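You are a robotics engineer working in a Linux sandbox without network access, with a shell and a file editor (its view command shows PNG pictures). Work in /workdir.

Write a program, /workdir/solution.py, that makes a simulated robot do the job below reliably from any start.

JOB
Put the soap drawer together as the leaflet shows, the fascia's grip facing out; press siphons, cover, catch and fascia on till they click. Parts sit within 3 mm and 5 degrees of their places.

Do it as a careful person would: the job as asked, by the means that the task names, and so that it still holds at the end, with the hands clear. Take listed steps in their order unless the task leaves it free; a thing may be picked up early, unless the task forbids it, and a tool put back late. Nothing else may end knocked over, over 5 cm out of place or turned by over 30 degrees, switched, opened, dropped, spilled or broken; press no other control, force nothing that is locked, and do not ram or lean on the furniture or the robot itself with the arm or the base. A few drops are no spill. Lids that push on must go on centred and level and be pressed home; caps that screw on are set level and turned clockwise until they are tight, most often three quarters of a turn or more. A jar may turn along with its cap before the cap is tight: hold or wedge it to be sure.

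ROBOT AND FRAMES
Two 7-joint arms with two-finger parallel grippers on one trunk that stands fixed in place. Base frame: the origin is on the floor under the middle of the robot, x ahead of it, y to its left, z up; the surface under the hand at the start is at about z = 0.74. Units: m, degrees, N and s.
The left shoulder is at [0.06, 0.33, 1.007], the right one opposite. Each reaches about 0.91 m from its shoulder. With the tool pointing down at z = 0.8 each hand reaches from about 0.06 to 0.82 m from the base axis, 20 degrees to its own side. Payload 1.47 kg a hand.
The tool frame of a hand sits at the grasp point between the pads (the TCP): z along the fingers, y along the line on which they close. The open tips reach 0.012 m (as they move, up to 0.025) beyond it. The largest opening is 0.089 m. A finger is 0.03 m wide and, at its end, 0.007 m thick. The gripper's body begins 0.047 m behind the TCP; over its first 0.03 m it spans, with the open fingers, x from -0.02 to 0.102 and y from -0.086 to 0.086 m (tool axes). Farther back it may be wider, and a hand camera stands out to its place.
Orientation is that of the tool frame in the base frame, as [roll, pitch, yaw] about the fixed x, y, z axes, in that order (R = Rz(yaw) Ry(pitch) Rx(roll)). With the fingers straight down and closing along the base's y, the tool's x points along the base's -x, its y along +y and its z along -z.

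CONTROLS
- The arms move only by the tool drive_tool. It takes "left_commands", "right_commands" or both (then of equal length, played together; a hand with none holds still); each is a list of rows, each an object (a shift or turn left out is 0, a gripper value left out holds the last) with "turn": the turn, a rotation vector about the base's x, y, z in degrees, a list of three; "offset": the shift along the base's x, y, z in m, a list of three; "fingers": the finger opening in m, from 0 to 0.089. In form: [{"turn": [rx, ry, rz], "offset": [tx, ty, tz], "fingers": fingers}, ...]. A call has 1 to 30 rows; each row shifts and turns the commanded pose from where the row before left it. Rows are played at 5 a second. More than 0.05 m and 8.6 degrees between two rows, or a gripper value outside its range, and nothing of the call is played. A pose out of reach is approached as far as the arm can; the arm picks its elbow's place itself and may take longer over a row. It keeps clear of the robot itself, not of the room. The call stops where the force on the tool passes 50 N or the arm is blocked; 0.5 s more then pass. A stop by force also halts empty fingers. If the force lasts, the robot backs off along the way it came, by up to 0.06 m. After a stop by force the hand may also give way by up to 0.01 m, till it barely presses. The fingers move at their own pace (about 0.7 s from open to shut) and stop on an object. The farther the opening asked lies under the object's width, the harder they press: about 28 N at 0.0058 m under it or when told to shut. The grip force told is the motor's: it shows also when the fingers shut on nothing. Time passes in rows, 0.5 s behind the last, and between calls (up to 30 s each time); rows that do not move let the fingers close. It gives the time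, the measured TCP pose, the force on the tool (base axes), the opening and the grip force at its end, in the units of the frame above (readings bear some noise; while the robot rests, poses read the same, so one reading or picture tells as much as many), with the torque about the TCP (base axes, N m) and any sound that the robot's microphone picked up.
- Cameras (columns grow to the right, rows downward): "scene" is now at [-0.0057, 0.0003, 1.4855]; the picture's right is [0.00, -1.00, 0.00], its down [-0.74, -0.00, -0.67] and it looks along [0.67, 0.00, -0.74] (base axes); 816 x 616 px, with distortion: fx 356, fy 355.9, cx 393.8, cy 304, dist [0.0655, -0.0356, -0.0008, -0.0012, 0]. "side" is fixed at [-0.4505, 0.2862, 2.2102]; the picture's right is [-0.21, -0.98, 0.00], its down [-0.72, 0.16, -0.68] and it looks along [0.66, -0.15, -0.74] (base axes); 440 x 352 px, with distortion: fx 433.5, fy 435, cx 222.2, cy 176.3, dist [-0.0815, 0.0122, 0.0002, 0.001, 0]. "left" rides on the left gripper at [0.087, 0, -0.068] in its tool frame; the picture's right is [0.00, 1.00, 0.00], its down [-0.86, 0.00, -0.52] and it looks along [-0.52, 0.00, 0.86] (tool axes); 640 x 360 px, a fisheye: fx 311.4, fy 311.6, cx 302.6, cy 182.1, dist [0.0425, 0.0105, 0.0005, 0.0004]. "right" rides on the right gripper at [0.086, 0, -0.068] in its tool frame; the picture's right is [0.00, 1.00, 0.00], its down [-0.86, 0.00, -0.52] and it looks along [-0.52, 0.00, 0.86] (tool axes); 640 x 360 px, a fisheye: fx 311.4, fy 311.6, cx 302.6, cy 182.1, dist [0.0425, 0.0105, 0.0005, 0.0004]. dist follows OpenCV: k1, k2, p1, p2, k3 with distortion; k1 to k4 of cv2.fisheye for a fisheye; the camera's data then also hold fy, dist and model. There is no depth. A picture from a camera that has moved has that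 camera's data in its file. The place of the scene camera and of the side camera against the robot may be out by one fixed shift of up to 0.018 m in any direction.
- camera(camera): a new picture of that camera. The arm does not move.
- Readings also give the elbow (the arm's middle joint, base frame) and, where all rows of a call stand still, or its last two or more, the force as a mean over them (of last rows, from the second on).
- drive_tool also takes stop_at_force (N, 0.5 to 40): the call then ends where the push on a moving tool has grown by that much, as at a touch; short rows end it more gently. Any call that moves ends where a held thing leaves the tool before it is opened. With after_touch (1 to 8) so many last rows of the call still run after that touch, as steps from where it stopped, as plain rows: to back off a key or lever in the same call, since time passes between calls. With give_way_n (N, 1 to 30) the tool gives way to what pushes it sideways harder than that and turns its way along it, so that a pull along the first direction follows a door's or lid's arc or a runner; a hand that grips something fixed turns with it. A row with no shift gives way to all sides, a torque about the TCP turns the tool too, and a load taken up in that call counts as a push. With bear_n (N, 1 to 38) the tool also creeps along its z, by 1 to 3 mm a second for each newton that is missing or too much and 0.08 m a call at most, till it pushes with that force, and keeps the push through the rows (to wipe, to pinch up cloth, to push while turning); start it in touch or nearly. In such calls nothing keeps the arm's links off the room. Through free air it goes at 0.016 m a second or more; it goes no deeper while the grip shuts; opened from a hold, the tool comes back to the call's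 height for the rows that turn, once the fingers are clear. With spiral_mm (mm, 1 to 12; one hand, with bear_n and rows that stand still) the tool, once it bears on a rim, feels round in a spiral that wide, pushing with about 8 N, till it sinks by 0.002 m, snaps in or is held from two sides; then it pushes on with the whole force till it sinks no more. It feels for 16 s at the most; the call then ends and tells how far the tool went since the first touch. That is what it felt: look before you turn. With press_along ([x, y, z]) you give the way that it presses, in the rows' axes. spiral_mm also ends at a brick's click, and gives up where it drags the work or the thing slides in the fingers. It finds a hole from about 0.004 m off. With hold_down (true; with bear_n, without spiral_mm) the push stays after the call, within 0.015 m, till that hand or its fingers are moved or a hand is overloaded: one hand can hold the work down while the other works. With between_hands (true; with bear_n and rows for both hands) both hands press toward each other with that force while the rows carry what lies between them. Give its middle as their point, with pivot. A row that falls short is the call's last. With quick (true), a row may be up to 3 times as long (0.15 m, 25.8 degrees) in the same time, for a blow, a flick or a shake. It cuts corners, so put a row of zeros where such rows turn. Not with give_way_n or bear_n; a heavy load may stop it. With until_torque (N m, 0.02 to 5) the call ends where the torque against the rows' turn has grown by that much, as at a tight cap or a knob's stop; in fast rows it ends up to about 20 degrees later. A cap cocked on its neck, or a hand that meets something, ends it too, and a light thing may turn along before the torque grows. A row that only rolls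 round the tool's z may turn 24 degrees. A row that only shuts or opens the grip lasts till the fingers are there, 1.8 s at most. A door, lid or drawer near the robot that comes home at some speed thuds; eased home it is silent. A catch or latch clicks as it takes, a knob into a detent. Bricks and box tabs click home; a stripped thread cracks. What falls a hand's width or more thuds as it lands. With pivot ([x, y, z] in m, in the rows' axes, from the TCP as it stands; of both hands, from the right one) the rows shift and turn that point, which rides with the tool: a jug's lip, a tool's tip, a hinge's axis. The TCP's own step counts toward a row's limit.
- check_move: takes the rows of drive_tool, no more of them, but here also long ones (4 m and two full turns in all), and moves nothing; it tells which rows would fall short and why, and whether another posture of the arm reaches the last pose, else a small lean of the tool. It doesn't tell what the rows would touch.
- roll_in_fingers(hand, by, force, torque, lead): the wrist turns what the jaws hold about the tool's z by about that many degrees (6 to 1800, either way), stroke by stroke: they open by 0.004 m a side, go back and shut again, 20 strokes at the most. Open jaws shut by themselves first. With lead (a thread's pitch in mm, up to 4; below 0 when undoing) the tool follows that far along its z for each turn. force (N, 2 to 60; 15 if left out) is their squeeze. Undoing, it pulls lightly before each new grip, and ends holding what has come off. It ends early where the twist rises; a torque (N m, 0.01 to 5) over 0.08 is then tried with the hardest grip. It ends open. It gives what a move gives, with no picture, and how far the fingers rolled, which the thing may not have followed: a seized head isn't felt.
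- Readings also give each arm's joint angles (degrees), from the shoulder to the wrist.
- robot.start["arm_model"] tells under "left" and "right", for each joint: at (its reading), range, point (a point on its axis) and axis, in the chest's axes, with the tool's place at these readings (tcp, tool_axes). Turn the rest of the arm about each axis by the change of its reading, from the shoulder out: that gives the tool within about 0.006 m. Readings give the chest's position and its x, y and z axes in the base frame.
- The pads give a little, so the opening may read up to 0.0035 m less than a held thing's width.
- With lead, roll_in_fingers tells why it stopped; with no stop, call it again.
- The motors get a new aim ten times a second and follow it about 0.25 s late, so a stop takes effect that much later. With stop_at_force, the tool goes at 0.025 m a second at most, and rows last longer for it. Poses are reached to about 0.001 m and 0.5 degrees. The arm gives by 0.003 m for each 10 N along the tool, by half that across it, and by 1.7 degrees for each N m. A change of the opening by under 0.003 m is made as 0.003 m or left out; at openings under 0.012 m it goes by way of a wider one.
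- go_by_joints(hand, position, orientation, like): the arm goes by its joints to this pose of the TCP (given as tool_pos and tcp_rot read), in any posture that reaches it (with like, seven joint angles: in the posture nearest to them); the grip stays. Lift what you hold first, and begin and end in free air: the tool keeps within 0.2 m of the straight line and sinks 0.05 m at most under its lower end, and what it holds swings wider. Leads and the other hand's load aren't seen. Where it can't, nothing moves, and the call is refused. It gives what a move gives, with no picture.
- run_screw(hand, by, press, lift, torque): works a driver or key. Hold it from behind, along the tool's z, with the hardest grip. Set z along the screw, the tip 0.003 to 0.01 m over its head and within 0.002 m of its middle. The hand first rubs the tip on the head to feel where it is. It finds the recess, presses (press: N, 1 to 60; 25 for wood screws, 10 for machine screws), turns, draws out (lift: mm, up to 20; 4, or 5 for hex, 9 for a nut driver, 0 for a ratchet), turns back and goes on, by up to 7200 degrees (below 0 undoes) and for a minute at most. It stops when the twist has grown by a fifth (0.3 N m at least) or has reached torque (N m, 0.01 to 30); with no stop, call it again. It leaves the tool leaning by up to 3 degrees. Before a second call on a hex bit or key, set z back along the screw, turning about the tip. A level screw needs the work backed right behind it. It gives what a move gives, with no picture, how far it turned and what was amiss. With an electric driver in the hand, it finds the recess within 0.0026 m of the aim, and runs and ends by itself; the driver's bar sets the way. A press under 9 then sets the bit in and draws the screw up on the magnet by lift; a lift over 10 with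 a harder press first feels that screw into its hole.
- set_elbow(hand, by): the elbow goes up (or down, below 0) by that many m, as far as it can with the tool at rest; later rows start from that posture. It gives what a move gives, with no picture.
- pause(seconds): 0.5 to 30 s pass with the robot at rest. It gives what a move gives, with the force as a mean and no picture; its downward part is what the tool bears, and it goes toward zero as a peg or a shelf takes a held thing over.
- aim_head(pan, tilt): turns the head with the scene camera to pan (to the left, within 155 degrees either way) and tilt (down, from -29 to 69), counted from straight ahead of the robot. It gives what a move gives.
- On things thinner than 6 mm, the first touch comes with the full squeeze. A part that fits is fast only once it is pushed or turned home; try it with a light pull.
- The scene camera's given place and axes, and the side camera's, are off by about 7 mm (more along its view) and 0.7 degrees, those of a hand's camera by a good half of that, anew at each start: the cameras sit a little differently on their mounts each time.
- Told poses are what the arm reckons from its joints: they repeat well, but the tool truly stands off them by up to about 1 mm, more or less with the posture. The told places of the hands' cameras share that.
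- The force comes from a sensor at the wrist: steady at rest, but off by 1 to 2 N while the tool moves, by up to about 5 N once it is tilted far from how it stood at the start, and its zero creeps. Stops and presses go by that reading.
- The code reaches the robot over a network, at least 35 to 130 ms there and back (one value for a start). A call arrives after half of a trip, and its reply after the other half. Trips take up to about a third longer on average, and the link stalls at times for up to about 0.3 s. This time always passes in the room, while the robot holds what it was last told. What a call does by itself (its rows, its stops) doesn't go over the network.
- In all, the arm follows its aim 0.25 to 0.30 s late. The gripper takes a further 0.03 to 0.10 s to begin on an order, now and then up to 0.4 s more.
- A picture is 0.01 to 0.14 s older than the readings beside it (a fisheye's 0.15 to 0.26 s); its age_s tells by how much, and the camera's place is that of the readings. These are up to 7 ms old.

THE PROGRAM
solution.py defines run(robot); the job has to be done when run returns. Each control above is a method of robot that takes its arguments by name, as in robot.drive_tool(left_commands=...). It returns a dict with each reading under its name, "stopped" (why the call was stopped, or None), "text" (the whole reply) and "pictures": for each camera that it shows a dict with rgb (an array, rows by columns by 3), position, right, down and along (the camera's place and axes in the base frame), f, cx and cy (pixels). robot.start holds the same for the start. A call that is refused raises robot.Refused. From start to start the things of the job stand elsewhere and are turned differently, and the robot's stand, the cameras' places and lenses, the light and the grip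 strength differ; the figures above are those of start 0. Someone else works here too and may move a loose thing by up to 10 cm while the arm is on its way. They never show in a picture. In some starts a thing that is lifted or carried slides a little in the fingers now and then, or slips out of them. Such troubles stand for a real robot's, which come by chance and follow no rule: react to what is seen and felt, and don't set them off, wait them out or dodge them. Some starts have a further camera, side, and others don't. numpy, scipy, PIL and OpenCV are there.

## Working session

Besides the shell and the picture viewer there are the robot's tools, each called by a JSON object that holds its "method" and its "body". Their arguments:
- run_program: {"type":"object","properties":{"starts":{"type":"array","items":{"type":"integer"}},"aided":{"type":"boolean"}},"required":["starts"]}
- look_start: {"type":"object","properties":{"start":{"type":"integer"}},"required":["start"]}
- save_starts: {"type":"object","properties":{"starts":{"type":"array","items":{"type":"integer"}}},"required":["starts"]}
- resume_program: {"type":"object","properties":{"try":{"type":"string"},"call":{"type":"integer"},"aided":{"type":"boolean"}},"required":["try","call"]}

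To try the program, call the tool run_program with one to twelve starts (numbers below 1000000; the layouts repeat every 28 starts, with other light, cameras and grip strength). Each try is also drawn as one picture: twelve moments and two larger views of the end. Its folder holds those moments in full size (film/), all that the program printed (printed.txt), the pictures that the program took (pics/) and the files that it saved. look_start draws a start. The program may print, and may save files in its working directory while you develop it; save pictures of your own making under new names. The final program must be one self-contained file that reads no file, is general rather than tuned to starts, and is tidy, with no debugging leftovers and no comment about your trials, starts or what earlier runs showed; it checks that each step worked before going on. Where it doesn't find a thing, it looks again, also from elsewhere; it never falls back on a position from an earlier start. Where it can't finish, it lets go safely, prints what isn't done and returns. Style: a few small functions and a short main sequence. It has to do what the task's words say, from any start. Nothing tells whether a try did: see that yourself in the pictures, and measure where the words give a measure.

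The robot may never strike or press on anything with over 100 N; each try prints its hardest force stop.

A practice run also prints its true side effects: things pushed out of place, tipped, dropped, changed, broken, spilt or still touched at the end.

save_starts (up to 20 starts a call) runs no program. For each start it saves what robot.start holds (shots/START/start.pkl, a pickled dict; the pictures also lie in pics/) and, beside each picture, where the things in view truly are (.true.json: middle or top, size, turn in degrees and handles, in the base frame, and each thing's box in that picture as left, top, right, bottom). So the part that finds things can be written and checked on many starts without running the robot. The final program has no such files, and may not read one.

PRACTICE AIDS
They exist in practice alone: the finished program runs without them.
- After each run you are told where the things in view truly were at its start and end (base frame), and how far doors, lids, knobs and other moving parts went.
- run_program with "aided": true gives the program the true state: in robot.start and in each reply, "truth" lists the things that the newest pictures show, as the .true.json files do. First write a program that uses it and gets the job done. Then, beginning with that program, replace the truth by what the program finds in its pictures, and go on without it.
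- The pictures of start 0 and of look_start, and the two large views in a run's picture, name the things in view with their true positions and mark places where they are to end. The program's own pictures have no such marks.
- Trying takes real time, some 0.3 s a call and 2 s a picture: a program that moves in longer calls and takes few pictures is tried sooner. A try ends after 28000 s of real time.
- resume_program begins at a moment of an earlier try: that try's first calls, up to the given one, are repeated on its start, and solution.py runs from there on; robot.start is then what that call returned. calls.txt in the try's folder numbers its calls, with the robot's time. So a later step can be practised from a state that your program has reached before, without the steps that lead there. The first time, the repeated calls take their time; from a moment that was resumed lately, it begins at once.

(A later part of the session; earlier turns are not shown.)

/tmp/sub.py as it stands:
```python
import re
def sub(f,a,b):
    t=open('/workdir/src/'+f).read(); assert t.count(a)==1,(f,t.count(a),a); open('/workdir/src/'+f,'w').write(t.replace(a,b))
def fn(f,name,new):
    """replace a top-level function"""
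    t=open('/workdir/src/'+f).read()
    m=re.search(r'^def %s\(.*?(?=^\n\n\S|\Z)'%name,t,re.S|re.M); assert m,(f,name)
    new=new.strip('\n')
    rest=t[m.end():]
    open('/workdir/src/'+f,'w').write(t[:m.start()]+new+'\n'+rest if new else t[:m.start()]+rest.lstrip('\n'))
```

```bash
cd /workdir; ls; wc -l src/*.py; cat dev/build.sh; ls /tmp/sub.py; ls runs | tail -12
```

```text
__pycache__
dev
pics
runs
shots
solution.py
src
src_011
start0
  106 src/a_geometry.py
   94 src/b_things.py
  292 src/c_vision.py
  186 src/d_arm.py
  171 src/e_travel.py
  196 src/f_find.py
  237 src/g_plan.py
  279 src/h_job.py
 1561 total
#!/bin/bash
# build.sh [files...] : development build;  build.sh final : the clean program
cd /workdir
if [ "$1" = final ]; then cat src/[a-z]_*.py > solution.py; else cat src/[a-z]_*.py "$@" dev/dbg.py > solution.py; fi
python3 -m py_compile solution.py && wc -l solution.py
/tmp/sub.py
009_start8
010_start11
010_start17
010_start3
011_start17
011_start28
011_start3
011_start33
011_start37
011_start44
011_start49
011_start52
```

```bash
cd /workdir; cat src/a_geometry.py src/b_things.py
```

```text
"""Assemble the soap drawer with two arms and their hand cameras.

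Lengths are in mm and angles in degrees. Poses are 4 x 4 matrices in the base
frame, lowered so that the table top is z = 0. A part's own frame has its origin
under its middle and the axes of the shell it is seated in: x across, y to the back.
"""
from dataclasses import dataclass, field, replace
from itertools import islice, product

import cv2
import numpy as np
from numpy.linalg import inv, norm
from scipy.spatial.transform import Rotation


class Failed(Exception):
    """A step did not work out; the caller may try it in another way."""


# ---------------------------------------------------------------- geometry

def twist(v):
    """The pose made of a shift v[:3] and a rotation vector v[3:]."""
    pose = np.eye(4)
    pose[:3, :3] = Rotation.from_rotvec(np.radians(v[3:6])).as_matrix()
    pose[:3, 3] = v[:3]
    return pose


def shift(x=0.0, y=0.0, z=0.0):
    pose = np.eye(4)
    pose[:3, 3] = x, y, z
    return pose


def turn(x=0.0, y=0.0, z=0.0):
    return twist([0, 0, 0, x, y, z])


def apply(pose, points):
    return np.asarray(points, float) @ np.swapaxes(pose[..., :3, :3], -1, -2) + pose[..., None, :3, 3]


def unit(v):
    return v / (norm(v, axis=-1, keepdims=True) + 1e-12)


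def difference(a, b):
    """The shift and the rotation vector, in base axes, that lead from pose a to pose b."""
    spin = Rotation.from_matrix(b[..., :3, :3] @ np.swapaxes(a[..., :3, :3], -1, -2))
    return b[..., :3, 3] - a[..., :3, 3], spin.as_rotvec(degrees=True)


def apart(a, b):
    """How far apart two poses are, as (distance, angle)."""
    return tuple(norm(part, axis=-1) for part in difference(a, b))


def box(x, y, z):
    """The corners of a box; each argument is a pair of limits, or a size about zero."""
    spans = [s if np.ndim(s) else (-s / 2, s / 2) for s in (x, y, z)]
    return np.array(list(product(*spans)), float)


def rod(diameter, z):
    angles = np.linspace(0, 2 * np.pi, 24, endpoint=False)
    return np.array([(diameter / 2 * np.cos(a), diameter / 2 * np.sin(a), h) for a in angles for h in z])


def skin(solids, spacing):
    """Points spread through the boxes around these solids."""
    return np.array([point for s in solids for point in product(
        *(np.linspace(low, high, 2 + int((high - low) / spacing)) for low, high in zip(s.min(0), s.max(0))))])


def bounds(pose, solids, margin=0.0):
    """Solids as the boxes that the tests below take: (inverse pose, low corner, high corner)."""
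    return [(inv(pose), s.min(0) - margin, s.max(0) + margin) for s in solids]


def gap(points, boxes):
    """The distance from each point to the nearest box; below zero inside one."""
    nearest = np.full(points.shape[:-1], 1e3)
    for to_box, low, high in boxes:
        local = points @ to_box[:3, :3].T + to_box[:3, 3]
        out = np.maximum(low - local, local - high)
        nearest = np.minimum(nearest, norm(np.maximum(out, 0), axis=-1) + np.minimum(out.max(-1), 0))
    return nearest


def hidden(eye, points, boxes):
    """Whether a box lies on the line from the eye to each point."""
    hit = np.zeros(len(points), bool)
    for to_box, low, high in boxes:
        start = apply(to_box, np.atleast_2d(eye))
        ray = apply(to_box, points) - start + 1e-9
        a, b = (low - start) / ray, (high - start) / ray
        hit |= np.maximum(np.minimum(a, b).max(1), 0) < np.minimum(np.maximum(a, b).min(1), 1)
    return hit


def ramp(value, low, high):
    return np.clip((value - low) / (high - low), 0, 1)


DOWN = turn(y=180)


# ---------------------------------------------------------------- the things

UPRIGHT = np.eye(4)
ON_FRONT, ON_SIDE, ON_HEAD = turn(x=90), turn(y=90), turn(x=180)
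RIM = 51


@dataclass
class Kind:
    """What a thing looks like, how it can lie, how it is gripped and where it belongs."""
    tone: str                                       # the picture channel in which it stands out
    solids: list                                    # convex pieces; the last one is its handle
    rests: list = field(default_factory=lambda: [UPRIGHT])
    symmetry: int = 2                               # how many turns about its z leave it the same
    rounding: float = 0.0                           # radius of its edges
    outlined: bool = True                           # whether its silhouette is of use
    faces: list = field(default_factory=list)       # flat shapes: (corners, +1 in tone or -1 not)
    holes: list = field(default_factory=list)       # dark openings: (middle, normal, half sizes)
    bulk: list = None                               # the boxes to keep clear of, if not the solids
    pinch: int = 0                                  # the axis along which the fingers best close
    depth: float = 15.0                             # how far they reach down its handle
    seat: tuple = None                              # its place in the shell
    clicks: bool = True

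    def __post_init__(self):
        self.bulk = self.bulk or self.solids
        corners = np.vstack(self.solids)
        self.middle, self.size = (corners.min(0) + corners.max(0)) / 2, np.ptp(corners, axis=0).max()
        self.turns = np.array([turn(z=360 * k / self.symmetry) for k in range(self.symmetry)])

    def resting(self, rest, x=0.0, y=0.0, yaw=0.0):
        """Its pose when it lies in this way on the table, its middle over (x, y)."""
        middle, lowest = apply(rest, [self.middle])[0], apply(rest, np.vstack(self.solids))[:, 2].min()
        return shift(x, y) @ turn(z=yaw) @ shift(-middle[0], -middle[1], -lowest) @ rest

    def centre(self, pose):
        return apply(pose, [self.middle])[..., 0, :]

    def alike(self, a, b, distance=15, angle=30):
        """Whether two poses of it are much the same."""
        return norm(self.centre(a) - self.centre(b)) < distance and apart(a @ self.turns, b)[1].min() < angle


def siphon(tone, diameter, bore, y):
    body = np.vstack([rod(diameter, (0, 34.5)), rod(diameter - 3, (36.5,))])
    return Kind(tone, [body], [ON_FRONT, UPRIGHT, ON_HEAD], symmetry=24, seat=(6, y, 9),
                holes=[((0, 0, 0), (0, 0, -1), (bore / 2, bore / 2, 0))])


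def plate(tone, width, x, y):
    marks = [(box(24, (side, side), (z - 0.8, z + 0.8)), -1) for side in (-2, 2) for z in (18, 27, 36)]
    return Kind(tone, [box(width, 4, (2.5, 46)), box(28, 6, (46, 67.3))], [ON_FRONT], faces=marks, seat=(x, y, 4),
                clicks=False)


def leaflet():
    steps = [box(424, (38 * k, 152), (0, 66 * k + 66)) for k in range(4)]
    return Kind("grey", [apply(turn(x=-30), box(424, (0, 3), (0, 305)))], symmetry=1, bulk=steps)


def shell():
    walls = [((x - 1.5, x + 1.5), 214) for x in (-83.5, -20.5, 32.5, 83.5)]
    walls += [(x, (y - 1.5, y + 1.5)) for x, y in ((170, -108.5), (170, 108.5), ((-19, 31), 1.5))]
    fittings = [box(170, 220, (0, 3)), box(170, (-134, -110), (0, 33)), box((-8, 20), (82, 110), (0, RIM))]
    return Kind("rim", [box(170, 220, (0, RIM)), box(*walls[-1], (0, RIM))], symmetry=1, outlined=False, pinch=1,
                faces=[(box(*wall, (RIM, RIM)), 1) for wall in walls],
                bulk=[*fittings, *(box(*wall, (0, RIM)) for wall in walls)])


def cover():
    stripes = [(box(34, (y - 1.5, y + 1.5), (10, 10)), -1) for y in (-44, -37, -30, 30, 37, 44)]
    return Kind("pale", [box(55, 111, (0, 10)), box(12, 40, (10, 26))], outlined=False, depth=12,
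                faces=[(box(55, 111, (10, 10)), 1), *stripes], seat=(6, -53.5, 44))


KINDS = {
    "leaflet": leaflet(),
    "shell": shell(),
    "block": Kind("wood", [box(80, 90, (0, 18))], rounding=1.5),
    "gate": plate("teal", 59, -52, 30),
    "divider": plate("dull", 47, 58, -10),
    "cover": cover(),
    "fascia": Kind("white", [box(190, 22, (0, 72))], [turn(x=87), UPRIGHT], symmetry=1, rounding=3, pinch=1, depth=17,
                   holes=[((x, 0, 0), (0, 0, -1), (10.5, 3.5, 0)) for x in (-55, 55)], seat=(0, -123, 5)),
    "green siphon": siphon("green", 24, 15, 42),
    "blue siphon": siphon("blue", 20, 11, -52),
    "catch": Kind("orange", [box(24, 18, (0, 25))], [ON_FRONT, UPRIGHT, ON_HEAD, ON_SIDE], rounding=1, depth=9,
                  holes=[((0, 0, 0), (0, 0, -1), (7.5, 4.5, 0))], seat=(6, 95, 38.5)),
}
ORDER = ["green siphon", "blue siphon", "divider", "gate", "cover", "catch", "fascia"]
PLATES = ("gate", "divider")
SLOTS = [shift(0, y, 4) for y in (-22, 22)]
```

```bash
cd /workdir; cat src/g_plan.py
```

```text
# ---------------------------------------------------------------- planning

ROUGH = 3.0     # a grasp that costs this much will do to move a part, but not to seat it
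RELEASE = 10.0


@dataclass
class Grasp:
    name: str
    tool: np.ndarray        # the tool's pose for the pick
    hold: np.ndarray        # the thing's pose in the tool frame
    width: float
    opening: float
    cost: float
    origin: np.ndarray = None   # where to put the thing back


@dataclass
class Move:
    cost: float
    arm: Arm
    grasp: Grasp
    target: np.ndarray


def grasps(name, pose):
    """The ways to grip a resting thing from above: plumb or leaning, and square to it or askew."""
    kind, found = KINDS[name], []
    vertical = np.argmax(abs(pose[2, :3]))
    up = np.eye(3)[vertical] * np.sign(pose[2, vertical])
    for axis, side in product({0, 1, 2} - {vertical}, (1, -1)):
        frame = np.eye(4)
        frame[:3, :3] = np.transpose([np.cross(side * np.eye(3)[axis], up), side * np.eye(3)[axis], up])
        handle = apply(inv(frame), kind.solids[-1])
        (length, width, height), middle = np.ptp(handle, axis=0), (handle.min(0) + handle.max(0)) / 2
        depth = min(kind.depth if up[2] > 0 else 26, height - min(2.5, height / 5))
        round_about = kind.symmetry > 2 and vertical == 2
        skews = (0, 14, -14, 30, -30) if kind.size < 150 else (0,)
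        for lean, skew in product((0, 15, -15, 28, -28, 35, -35, 45, -45, 58, -58), skews):
            for along in (-15, 65, -65) if length > 100 else {0, 3.5 * np.sign(lean) * (length < 30)}:
                tip = middle + (along, 0, height / 2 - depth + 15 * abs(np.sin(np.radians(lean))))
                square = frame @ shift(*tip) @ turn(y=lean) @ DOWN @ shift(z=-tip_depth(min(width, OPEN)))
                tool = pose @ frame @ shift(*tip) @ turn(z=skew) @ inv(frame @ shift(*tip)) @ square
                cost = abs(lean) / 40 + 0.7 * (axis != kind.pinch and not round_about) + (abs(along) > 60) * (ROUGH if up[2] > 0 else 0.5)
                cost += (ROUGH + abs(skew) / 20) * (skew != 0 and not round_about)
                opening = min(OPEN, width + 22 + abs(skew) / 2 * (not round_about))
                if width < 76 and depth > 11 * abs(np.sin(np.radians(2 * lean))) * (up[2] > 0):
                    found.append(Grasp(name, tool, inv(square), width, opening, cost))
    return found


def picks(bench, arm, name, pose, goal=None, limit=np.inf):
    """The grasps that the arm can take, the easiest first, with their costs.

    If a goal is given, only those count that keep the hand off the table there.
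    """
    kind, found = KINDS[name], []
    own = [] if name == "shell" or kind.symmetry > 2 else bounds(pose, kind.solids)
    boxes = bench.boxes(name, margin=2) + own
    options = [grasp for grasp in grasps(name, pose) if grasp.cost < limit
               and (goal is None or room(goal @ inv(grasp.hold), hand_balls(grasp.width), []) > 1.5)]
    for opening in {grasp.opening for grasp in options}:
        group = [grasp for grasp in options if grasp.opening == opening]
        costs = ease(bench, arm, np.array([grasp.tool for grasp in group]), opening, boxes, (backed, lifted))
        found += [(cost + grasp.cost, grasp) for cost, grasp in zip(costs, group) if np.isfinite(cost)]
    return sorted(found, key=lambda pick: pick[0])


def placings(bench, arm, grasp, targets, extra):
    """The moves that set a held thing down at the targets; `extra` is added to their costs."""
    boxes = bench.boxes(grasp.name, margin=1)
    costs = extra + ease(bench, arm, targets @ inv(grasp.hold), grasp.width + RELEASE, boxes, (backed, lifted))
    return [Move(cost, arm, grasp, target) for cost, target in zip(costs, targets) if np.isfinite(cost)]


def moves(bench, name, pose, targets, extra=0.0, limit=np.inf):
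    """The ways to take a thing from its pose to one of the targets with one hand, the best first."""
    found = []
    for arm in bench.arms if len(targets) else ():
        options = (placings(bench, arm, grasp, targets, cost + extra)
                   for cost, grasp in picks(bench, arm, name, pose, targets[0], limit))
        found += [move for group in islice(filter(None, options), 3) for move in group]
    return sorted(found, key=lambda move: move.cost)


def plan_insert(bench, name, pose):
    kind = KINDS[name]
    if pose[2, 2] < 0.9 and name not in PLATES:
        return None
    found = moves(bench, name, pose, bench.poses["shell"] @ shift(*kind.seat) @ kind.turns, limit=ROUGH)
    return found[0] if found else None


def leeway(bench, name, poses):
    """How far a thing at each of these poses is from all others, with room kept for the fascia."""
    kept = [KINDS["fascia"].solids[0] + KINDS["fascia"].seat]
    boxes = bench.boxes(name) + ([] if name == "shell" else bounds(bench.poses["shell"], kept))
    return gap(apply(poses, skin(KINDS[name].solids + kept * (name == "shell"), 30)), boxes).min(-1)


def spots(bench, name, rest):
    """Free poses within easy reach for a thing that rests in this way, and how far each is out of the way."""
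    kind = KINDS[name]
    grid = np.array(list(product(range(350, 660, 30), range(-480, 481, 30), [0])), float)
    here = kind.centre(bench.poses.get(name, bench.poses["shell"]))
    reaches = np.array([norm((grid - arm.shoulder)[:, :2], axis=1) for arm in bench.arms])
    costs = norm(grid - here, axis=1) / 500 + ramp(reaches.min(0), 520, 700) + 0.5 * ramp(reaches.max(0), 560, 700)
    costs += 4 * ramp(gap(grid, bench.boxes(name)), 75 + kind.size / 3, 20)
    chosen = []
    while len(chosen) < 12:
        chosen.append((grid[costs.argmin()], costs.min()))
        costs += 3 * ramp(norm(grid - chosen[-1][0], axis=1), 90, 0)
    poses = np.array([kind.resting(rest, x, y, yaw) for (x, y, _), _ in chosen for yaw in range(0, 360, 30)])
    free = leeway(bench, name, poses) > 25
    return poses[free], np.repeat([cost for _, cost in chosen], 12)[free]


def next_cost(bench, name, pose):
    """What the step costs that takes a part on from this pose: to its seat, or up on its feet."""
    if pose[2, 2] > 0.9 or name in PLATES:
        move = plan_insert(bench, name, pose)
        return move.cost if move else np.inf
    goal = None if name == "fascia" else UPRIGHT
    return min((cost for arm in bench.arms for cost, _ in picks(bench, arm, name, pose, goal, ROUGH)), default=np.inf)


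def best_onward(bench, name, options):
    """Of these moves, the one that is best together with the step after it."""
    tried = []
    for move in sorted(options, key=lambda move: move.cost):
        if len(tried) < 30 and sum(np.isfinite(cost) for cost, _ in tried) < 5:
            if not any(KINDS[name].alike(move.target, old.target, 5, 5) for _, old in tried):
                tried.append((move.cost + next_cost(bench, name, move.target), move))
    cost, move = min(tried, key=lambda pair: pair[0], default=(np.inf, None))
    return move if np.isfinite(cost) else None


def plan_transfer(bench, name, rest):
    """A move that leaves a part resting in this way, within easy reach."""
    pose = bench.poses[name]
    limit = ROUGH if rest[2, 2] - pose[2, 2] > 0.5 else np.inf
    return best_onward(bench, name, moves(bench, name, pose, *spots(bench, name, rest), limit))


def awkwardness(bench, poses):
    """How hard the seats are to reach with the shell at each of these poses."""
    total = 0
    for name in ORDER:
        if name not in bench.seated:
            seats = apply(poses, [KINDS[name].seat])[:, 0]
            here = bench.poses.get(name, bench.poses["shell"])[:3, 3]
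            nearest = min(bench.arms, key=lambda arm: norm(here - arm.shoulder))
            total += np.min([(np.maximum(0, norm((seats - arm.shoulder)[:, :2], axis=1) - 620) / 45) ** 2
                             + arm.crossing(seats) + (arm is not nearest) * (9 if name in PLATES else 0.5)
                             for arm in bench.arms], 0)
    return total


def plan_shell(bench):
    """A move that makes the seats clearly easier to reach, if there is one."""
    pose = bench.poses["shell"]
    now = awkwardness(bench, pose[None])[0] + 20 * (leeway(bench, "shell", pose) < 8)
    poses = np.array([shift(x, y) @ turn(z=yaw) @ shift(*-pose[:3, 3]) @ pose for x, y, yaw in
                      product(range(420, 700, 30), range(-240, 421, 30), range(-180, 180, 30))])
    distance, angle = apart(poses, pose)
    costs = awkwardness(bench, poses) + distance / 200 + angle / 150
    for i in np.flatnonzero(costs < now - 2):
        free = leeway(bench, "shell", poses[i])
        costs[i] += ramp(free, 90, 25) if free > 25 else np.inf
    best = [i for i in np.argsort(costs)[:60] if costs[i] < now - 2]
    found = moves(bench, "shell", pose, poses[best], costs[best])
    return found[0] if found else None


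def hands_apart(first, second):
    """The gap between the hands of two grasps on one thing."""
    a, b = (hand_balls(grasp.opening) for grasp in (first, second))
    distances = norm(apply(inv(first.hold), a[:, :3])[:, None] - apply(inv(second.hold), b[:, :3]), axis=-1)
    return (distances - a[:, None, 3] - b[:, 3]).min()


def plan_handover(bench, name):
    """One move up to a meeting place, and one by the other hand from there to a standing pose."""
    meetings = np.array([shift(x, y, 190) @ turn(z=yaw) @ turn(x=roll) for x, y, yaw, roll in
                         product((450, 540), (-80, 0, 80), range(0, 360, 30), (35, 55))])
    boxes, options = bench.boxes(name, margin=20), []
    targets, extra = spots(bench, name, UPRIGHT)
    for giver in bench.arms:
        taker = bench.other(giver)
        takes = [(grasp, ease(bench, taker, meetings @ inv(grasp.hold), grasp.opening, boxes, (backed,)))
                 for grasp in grasps(name, UPRIGHT) if grasp.cost < 0.4]
        for cost, first in picks(bench, giver, name, bench.poses[name])[:8]:
            giving = cost + ease(bench, giver, meetings @ inv(first.hold), OPEN, boxes, (backed,))
            for second, taking in takes:
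                costs = giving + taking + second.cost
                if np.isfinite(costs.min()) and hands_apart(first, second) > 12:
                    options.append((Move(costs.min(), giver, first, meetings[costs.argmin()]), second))
    for up, second in sorted(options, key=lambda option: option[0].cost)[:4]:
        down = best_onward(bench, name, placings(bench, bench.other(up.arm), second, targets, extra))
        if down:
            return up, down
    return None


def plan_touch(bench, arm, name, points, leans, ways=()):
    """The cost and the tool pose with which the shut fingers best touch one of these points from above."""
    ahead = np.degrees(np.arctan2(*(points[0] - arm.shoulder)[1::-1]))
    options = [(lean, heading) for lean in leans for heading in ((90, -90) if lean else range(0, 360, 30))]
    tools = np.array([shift(*point) @ turn(z=ahead) @ turn(y=-lean) @ turn(z=heading) @ DOWN @ shift(z=-tip_depth(0))
                      for point in points for lean, heading in options])
    costs = ease(bench, arm, tools, 0, bench.boxes(name, margin=2), (lifted, *ways)) + 5 * (1 + tools[:, 2, 2])
    return costs.min(), tools[costs.argmin()]


def plan_drag(bench, name):
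    """An arm, a tool pose that presses on the top of a far part, and the shifts that draw it nearer."""
    kind, pose, options = KINDS[name], bench.poses[name], []
    corners, body = kind.solids[-1], skin(kind.solids, 15)
    points = apply(pose, skin([kind.middle + (corners - kind.middle) * np.clip(1 - 36 / np.ptp(corners, axis=0), 0, 0.5)], 30))
    points[:, 2] = apply(pose, corners)[:, 2].max()
    boxes = bench.boxes(name, margin=3)
    least = min(0, gap(apply(pose, body), boxes).min() - 2)
    for arm, aside, length, first in product(bench.arms, (0, 50, -50, 100, -100, 150, -150), (130, 90, 50), (0, 1)):
        ahead = turn(z=np.degrees(np.arctan2(*(kind.centre(pose) - arm.shoulder)[1::-1])))
        pulls = [shift(*apply(ahead, [step])[0]) for step in ((0, first * aside, 0), (-length, aside, 0))]
        swept = np.array(line(pose, pulls[0] @ pose) + line(pulls[0] @ pose, pulls[1] @ pose))
        if gap(apply(swept, body), boxes).min() > least:
            distance = norm((kind.centre(swept[-1]) - arm.shoulder)[:2])
            options.append((distance / 50 + abs(aside) / 100 + first / 10, arm, pulls))
    for _, arm, pulls in sorted(options, key=lambda option: option[0])[:12]:
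        ways = [lambda tools, pull=pull: pull @ tools for pull in pulls]
        cost, tool = plan_touch(bench, arm, name, np.unique(points.round(), axis=0), (25, 40, 52), ways)
        if np.isfinite(cost):
            return arm, tool, pulls
    return None
```

```bash
cd /workdir; cat src/h_job.py
```

```text
# ---------------------------------------------------------------- handling

UNDER_HAND = (4, 4, 0.7, 0.3, 0.3, 2)
NUDGES = [(0, 0), (1.5, 0), (-1.5, 0), (0, 1.5), (0, -1.5)]


def touch(arm, goal, force, pace=1.0):
    """Goes slowly toward the goal till something pushes back; tells whether it did."""
    return bool(arm.play(rows_between(arm.pose, goal, pace), stop_at_force=force))


def back_off(arm, distance=HOVER):
    arm.play(rows_between(arm.pose, backed(arm.pose, distance), 14))


def close_on(arm, grasp, origin):
    arm.grip(0)
    if abs(arm.opening - grasp.width) > 4.5:
        raise Failed(f"the fingers missed the {grasp.name}")
    arm.held = replace(grasp, origin=origin)


def seen_hold(arm, shot):
    """The held part's pose in the tool frame as a picture shows it; it may have sagged since the grip."""
    held, kind = arm.held, KINDS[arm.held.name]
    if arm.opening < held.width - 5:
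        arm.held = None
        raise Failed(f"the {held.name} slipped out of the fingers")
    level = shot.tool @ turn(y=np.degrees(np.arctan2(-shot.tool[2, 0], -shot.tool[2, 2])))
    spread = (0.6, 1, 2.5, 0.7, 0.5, 1) if kind.size < 50 else (1.2, 1, 2.5, 0.7, 2, 1)
    pose, support = refine(kind, [shot], shot.tool @ held.hold, [], spread, level)
    if support < 0.25:
        raise Failed(f"the {held.name} does not sit in the fingers as it should")
    return inv(shot.tool) @ pose


def pick(bench, arm, grasp):
    """Looks once more from just above, grips the thing and lifts it."""
    name, kind, planned = grasp.name, KINDS[grasp.name], bench.poses[grasp.name]
    hover = backed(grasp.tool)
    park(bench, bench.other(arm))
    opening = OPEN if room(hover, hand_balls(OPEN), bench.boxes()) > 12 else grasp.opening
    travel(bench, arm, hover, opening, then=[grasp.tool])
    seen = update(bench, name, [arm.snap()], around(kind.centre(planned), 120 + kind.size / 2))
    if not seen or not kind.alike(planned, seen[0].pose, 8, 12):
        raise Failed(f"the {name} is not where it was")
    pose = min(seen[0].pose @ kind.turns, key=lambda one: apart(one, planned)[1])
    tool = pose @ inv(planned) @ grasp.tool
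    arm.move(backed(tool, 30), opening=grasp.opening)
    arm.move(tool, pace=4, stop_at_force=8)
    close_on(arm, grasp, pose)
    del bench.poses[name]
    arm.move(lifted(arm.pose, 25), pace=8)


def let_go(arm):
    """Opens the fingers a little and draws them back."""
    arm.grip(arm.opening + RELEASE)
    arm.held = None
    back_off(arm)


def put_down(bench, arm, target):
    name, tool = arm.held.name, target @ inv(arm.held.hold)
    travel(bench, arm, lifted(tool, 35), floor=15 if name == "shell" else 85, then=[tool])
    touch(arm, lifted(tool, 7), 6, 4) or touch(arm, lifted(tool, -3), 3)
    if arm.pose[2, 3] > tool[2, 3] + (25 if name in ("shell", "fascia") else 12):
        raise Failed(f"something is in the way of the {name}")
    let_go(arm)
    bench.poses[name] = target


def carry_out(bench, move):
    pick(bench, move.arm, move.grasp)
    put_down(bench, move.arm, move.target)


def hand_over(bench, up, down):
    """One hand lifts the part and holds it out; the other takes it and stands it on the table."""
    giver, taker = up.arm, down.arm
    pick(bench, giver, up.grasp)
    travel(bench, giver, up.target @ inv(giver.held.hold))
    hold = seen_hold(giver, giver.snap())
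    pose = giver.pose @ hold
    travel(bench, taker, backed(pose @ inv(down.grasp.hold)), OPEN, then=[pose @ inv(down.grasp.hold)])
    pose, support = refine(KINDS[up.grasp.name], [taker.snap()], pose, arm_boxes(giver), (3, 2, 2, 1, 2, 1), pose)
    if support < 0.3:
        raise Failed(f"the {up.grasp.name} is not where it should be held out")
    taker.move(pose @ inv(down.grasp.hold), opening=down.grasp.opening, pace=5, stop_at_force=8)
    close_on(taker, down.grasp, down.target)
    let_go(giver)
    back_off(giver, 30)
    park(bench, giver)
    put_down(bench, taker, down.target)


def drag(bench, name, arm, tool, pulls):
    """Presses lightly on the top of a part that is too far off to be gripped, and draws it nearer."""
    park(bench, bench.other(arm))
    travel(bench, arm, lifted(tool, 30), 0, then=[tool, *(pull @ tool for pull in pulls)])
    if not touch(arm, lifted(tool, -10), 4, 2):
        raise Failed(f"the {name} was not felt")
    way = [arm.pose, arm.pose, *(pull @ arm.pose for pull in pulls)]
    arm.play([row for a, b in zip(way, way[1:]) for row in rows_between(a, b, 9)], bear_n=5, press_along=[0, 0, -1])
    back_off(arm)
    bench.poses[name] = pulls[-1] @ bench.poses[name]


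def line_up(bench, arm, seat, hold):
    """Holds the part just over its seat, by pictures of the rim and the part; returns the part's hold."""
    for _ in range(4):
        goal = bench.poses["shell"] @ seat @ inv(hold)
        travel(bench, arm, lifted(goal, RIM + 10 - seat[2, 3]), then=[goal])
        shot = arm.snap()
        hold = seen_hold(arm, shot)
        boxes = bounds(shot.tool @ hold, KINDS[arm.held.name].solids, 2) + bench.boxes(*bench.poses, margin=2)
        shell, support = refine(KINDS["shell"], [shot], bench.poses["shell"], boxes, UNDER_HAND)
        if support < 0.5:
            raise Failed("the shell is not where it was")
        bench.poses["shell"] = shell
        if apart(shell @ seat @ inv(hold), goal)[0] < 7:
            return hold
    raise Failed(f"the {arm.held.name} does not settle over its seat")


def lower_in(bench, arm, seat):
    """Lowers the part into its seat, feeling round a little if it catches on the way."""
    hold, height = arm.held.hold, RIM + 8 - seat[2, 3]
    for along, across in NUDGES:
        hold = line_up(bench, arm, seat, hold)
        goal = bench.poses["shell"] @ seat @ inv(hold)
        sideways = goal[:3, 1] * (1, 1, 0)
        goal = shift(*along * np.cross(sideways, (0, 0, 1)) + across * sideways) @ goal
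        arm.move(lifted(goal, height))
        touch(arm, lifted(goal, 5), 7, 4) or touch(arm, lifted(goal, -5), 5)
        if arm.pose[2, 3] < goal[2, 3] + 3.5 or "snap" in arm.heard:
            return
        arm.move(lifted(goal, height), pace=10)
    raise Failed(f"the {arm.held.name} does not go into its seat")


def press(arm, forces):
    """Presses down, harder each time, till a click has been heard; tells whether it has."""
    for force in forces:
        if "snap" not in arm.heard:
            touch(arm, lifted(arm.pose, -2 - force / 3), force)
    return "snap" in arm.heard


def press_on_top(bench, name):
    """Presses a part home with the tips of the shut fingers; tells whether that gave a click."""
    top = apply(bench.poses["shell"] @ bench.seated[name], [(0, 0, KINDS[name].solids[-1][:, 2].max())])
    cost, tool, arm = min(((*plan_touch(bench, arm, name, top, (0, 20, 35)), arm) for arm in bench.arms),
                          key=lambda option: option[0])
    if not np.isfinite(cost):
        return False
    park(bench, bench.other(arm))
    travel(bench, arm, lifted(tool, 30), 0, then=[tool])
    arm.heard = ""
    touch(arm, lifted(tool, -6), 4, 2)
    if not press(arm, (25, 40)):
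        arm.play(rows_between(arm.pose, lifted(arm.pose, -16), 0.8))
    arm.play(rows_between(arm.pose, lifted(tool, 40), 10))
    return "snap" in arm.heard


def insert(bench, move):
    """Takes a part to its seat and presses it home; what gives no click is looked at."""
    arm, name, kind = move.arm, move.grasp.name, KINDS[move.grasp.name]
    seat = inv(bench.poses["shell"]) @ move.target
    pick(bench, arm, move.grasp)
    arm.heard = ""
    try:
        lower_in(bench, arm, seat)
        press(arm, (14, 24, 34) * kind.clicks)
    except Failed:
        if arm.held or norm((arm.pose @ move.grasp.hold)[:2, 3] - move.target[:2, 3]) > 20:
            raise
    let_go(arm)
    bench.seated[name] = seat
    if "snap" not in arm.heard:
        bench.doubtful.add(name)


def secure(bench, name):
    """Makes sure of a part that was left at its seat without a click."""
    if not sits(bench, name):
        bench.poses[name] = bench.poses["shell"] @ bench.seated.pop(name)
        bench.doubtful.remove(name)
        raise Failed(f"the {name} did not end in its seat")
    if KINDS[name].clicks and not press_on_top(bench, name):
        bench.unclicked.append(name)
    bench.doubtful.remove(name)


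# ---------------------------------------------------------------- the job

def advance(bench, name):
    """Takes a part one step nearer to its seat."""
    if name in bench.seated:
        return secure(bench, name)
    locate(bench, name)
    pose = bench.poses[name]
    if move := plan_insert(bench, name, pose):
        return insert(bench, move)
    if name == "fascia" and pose[2, 2] < 0.9:
        if name in bench.sure and (pair := plan_handover(bench, name)):
            return hand_over(bench, *pair)
    elif name in bench.sure and (move := plan_transfer(bench, name, UPRIGHT)):
        return carry_out(bench, move)
    if move := plan_transfer(bench, name, KINDS[name].rests[0]):
        return carry_out(bench, move)
    if plan := plan_drag(bench, name):
        return drag(bench, name, *plan)
    raise Failed(f"there is no way to take the {name}")


def set_down(bench, arm):
    """Puts a held thing back where it was taken, or else lowers it where the hand is."""
    try:
        put_down(bench, arm, arm.held.origin)
    except Failed:
        if arm.held:
            touch(arm, lifted(arm.pose, -room(arm.pose, load_balls(arm, OPEN), []) - 2), 4, 4)
            let_go(arm)


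def recover(bench, name):
    """Frees both hands after a failure, and notes where to look for a thing that was dropped."""
    holder = min(bench.arms, key=lambda arm: room(arm.pose, hand_balls(OPEN), bench.boxes()) + arm.opening)
    for arm in sorted(bench.arms, key=lambda arm: bool(arm.held)):
        if arm.held:
            set_down(bench, arm)
        elif room(arm.pose, hand_balls(arm.opening), bench.boxes() + arm_boxes(bench.other(arm))) < 45:
            let_go(arm)
    if name not in (*bench.poses, *bench.seated):
        bench.poses[name] = KINDS[name].resting(KINDS[name].rests[0], *holder.pose[:2, 3])
        bench.sure.discard(name)


def persist(bench, name, step, done):
    """Repeats a step till it is done, looking afresh at the shell after each failure."""
    failed = False
    for _ in range(16):
        try:
            if failed:
                locate(bench, "shell")
            failed = False
            step(bench, name)
            if done():
                return
        except Failed as problem:
            print(f"Trying again, as {problem}.")
            failed = True
            recover(bench, name)
    raise Failed(f"the {name} could not be put in place")


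def bring_near(bench, name):
    if move := plan_shell(bench):
        carry_out(bench, move)
        locate(bench, name)


def run(robot):
    bench = Bench(robot)
    try:
        get_bearings(bench)
        persist(bench, "shell", bring_near, lambda: True)
        for name in ORDER:
            persist(bench, name, advance, lambda: name in bench.seated.keys() - bench.doubtful)
        for arm in bench.arms:
            park(bench, arm)
    except Failed as problem:
        print(f"Stopping, as {problem}.")
    missing = [name for name in ORDER if name not in bench.seated or name in (*bench.doubtful, *bench.unclicked)]
    print("Not home: " + ", ".join(missing) if missing else "The soap drawer is together.")
```

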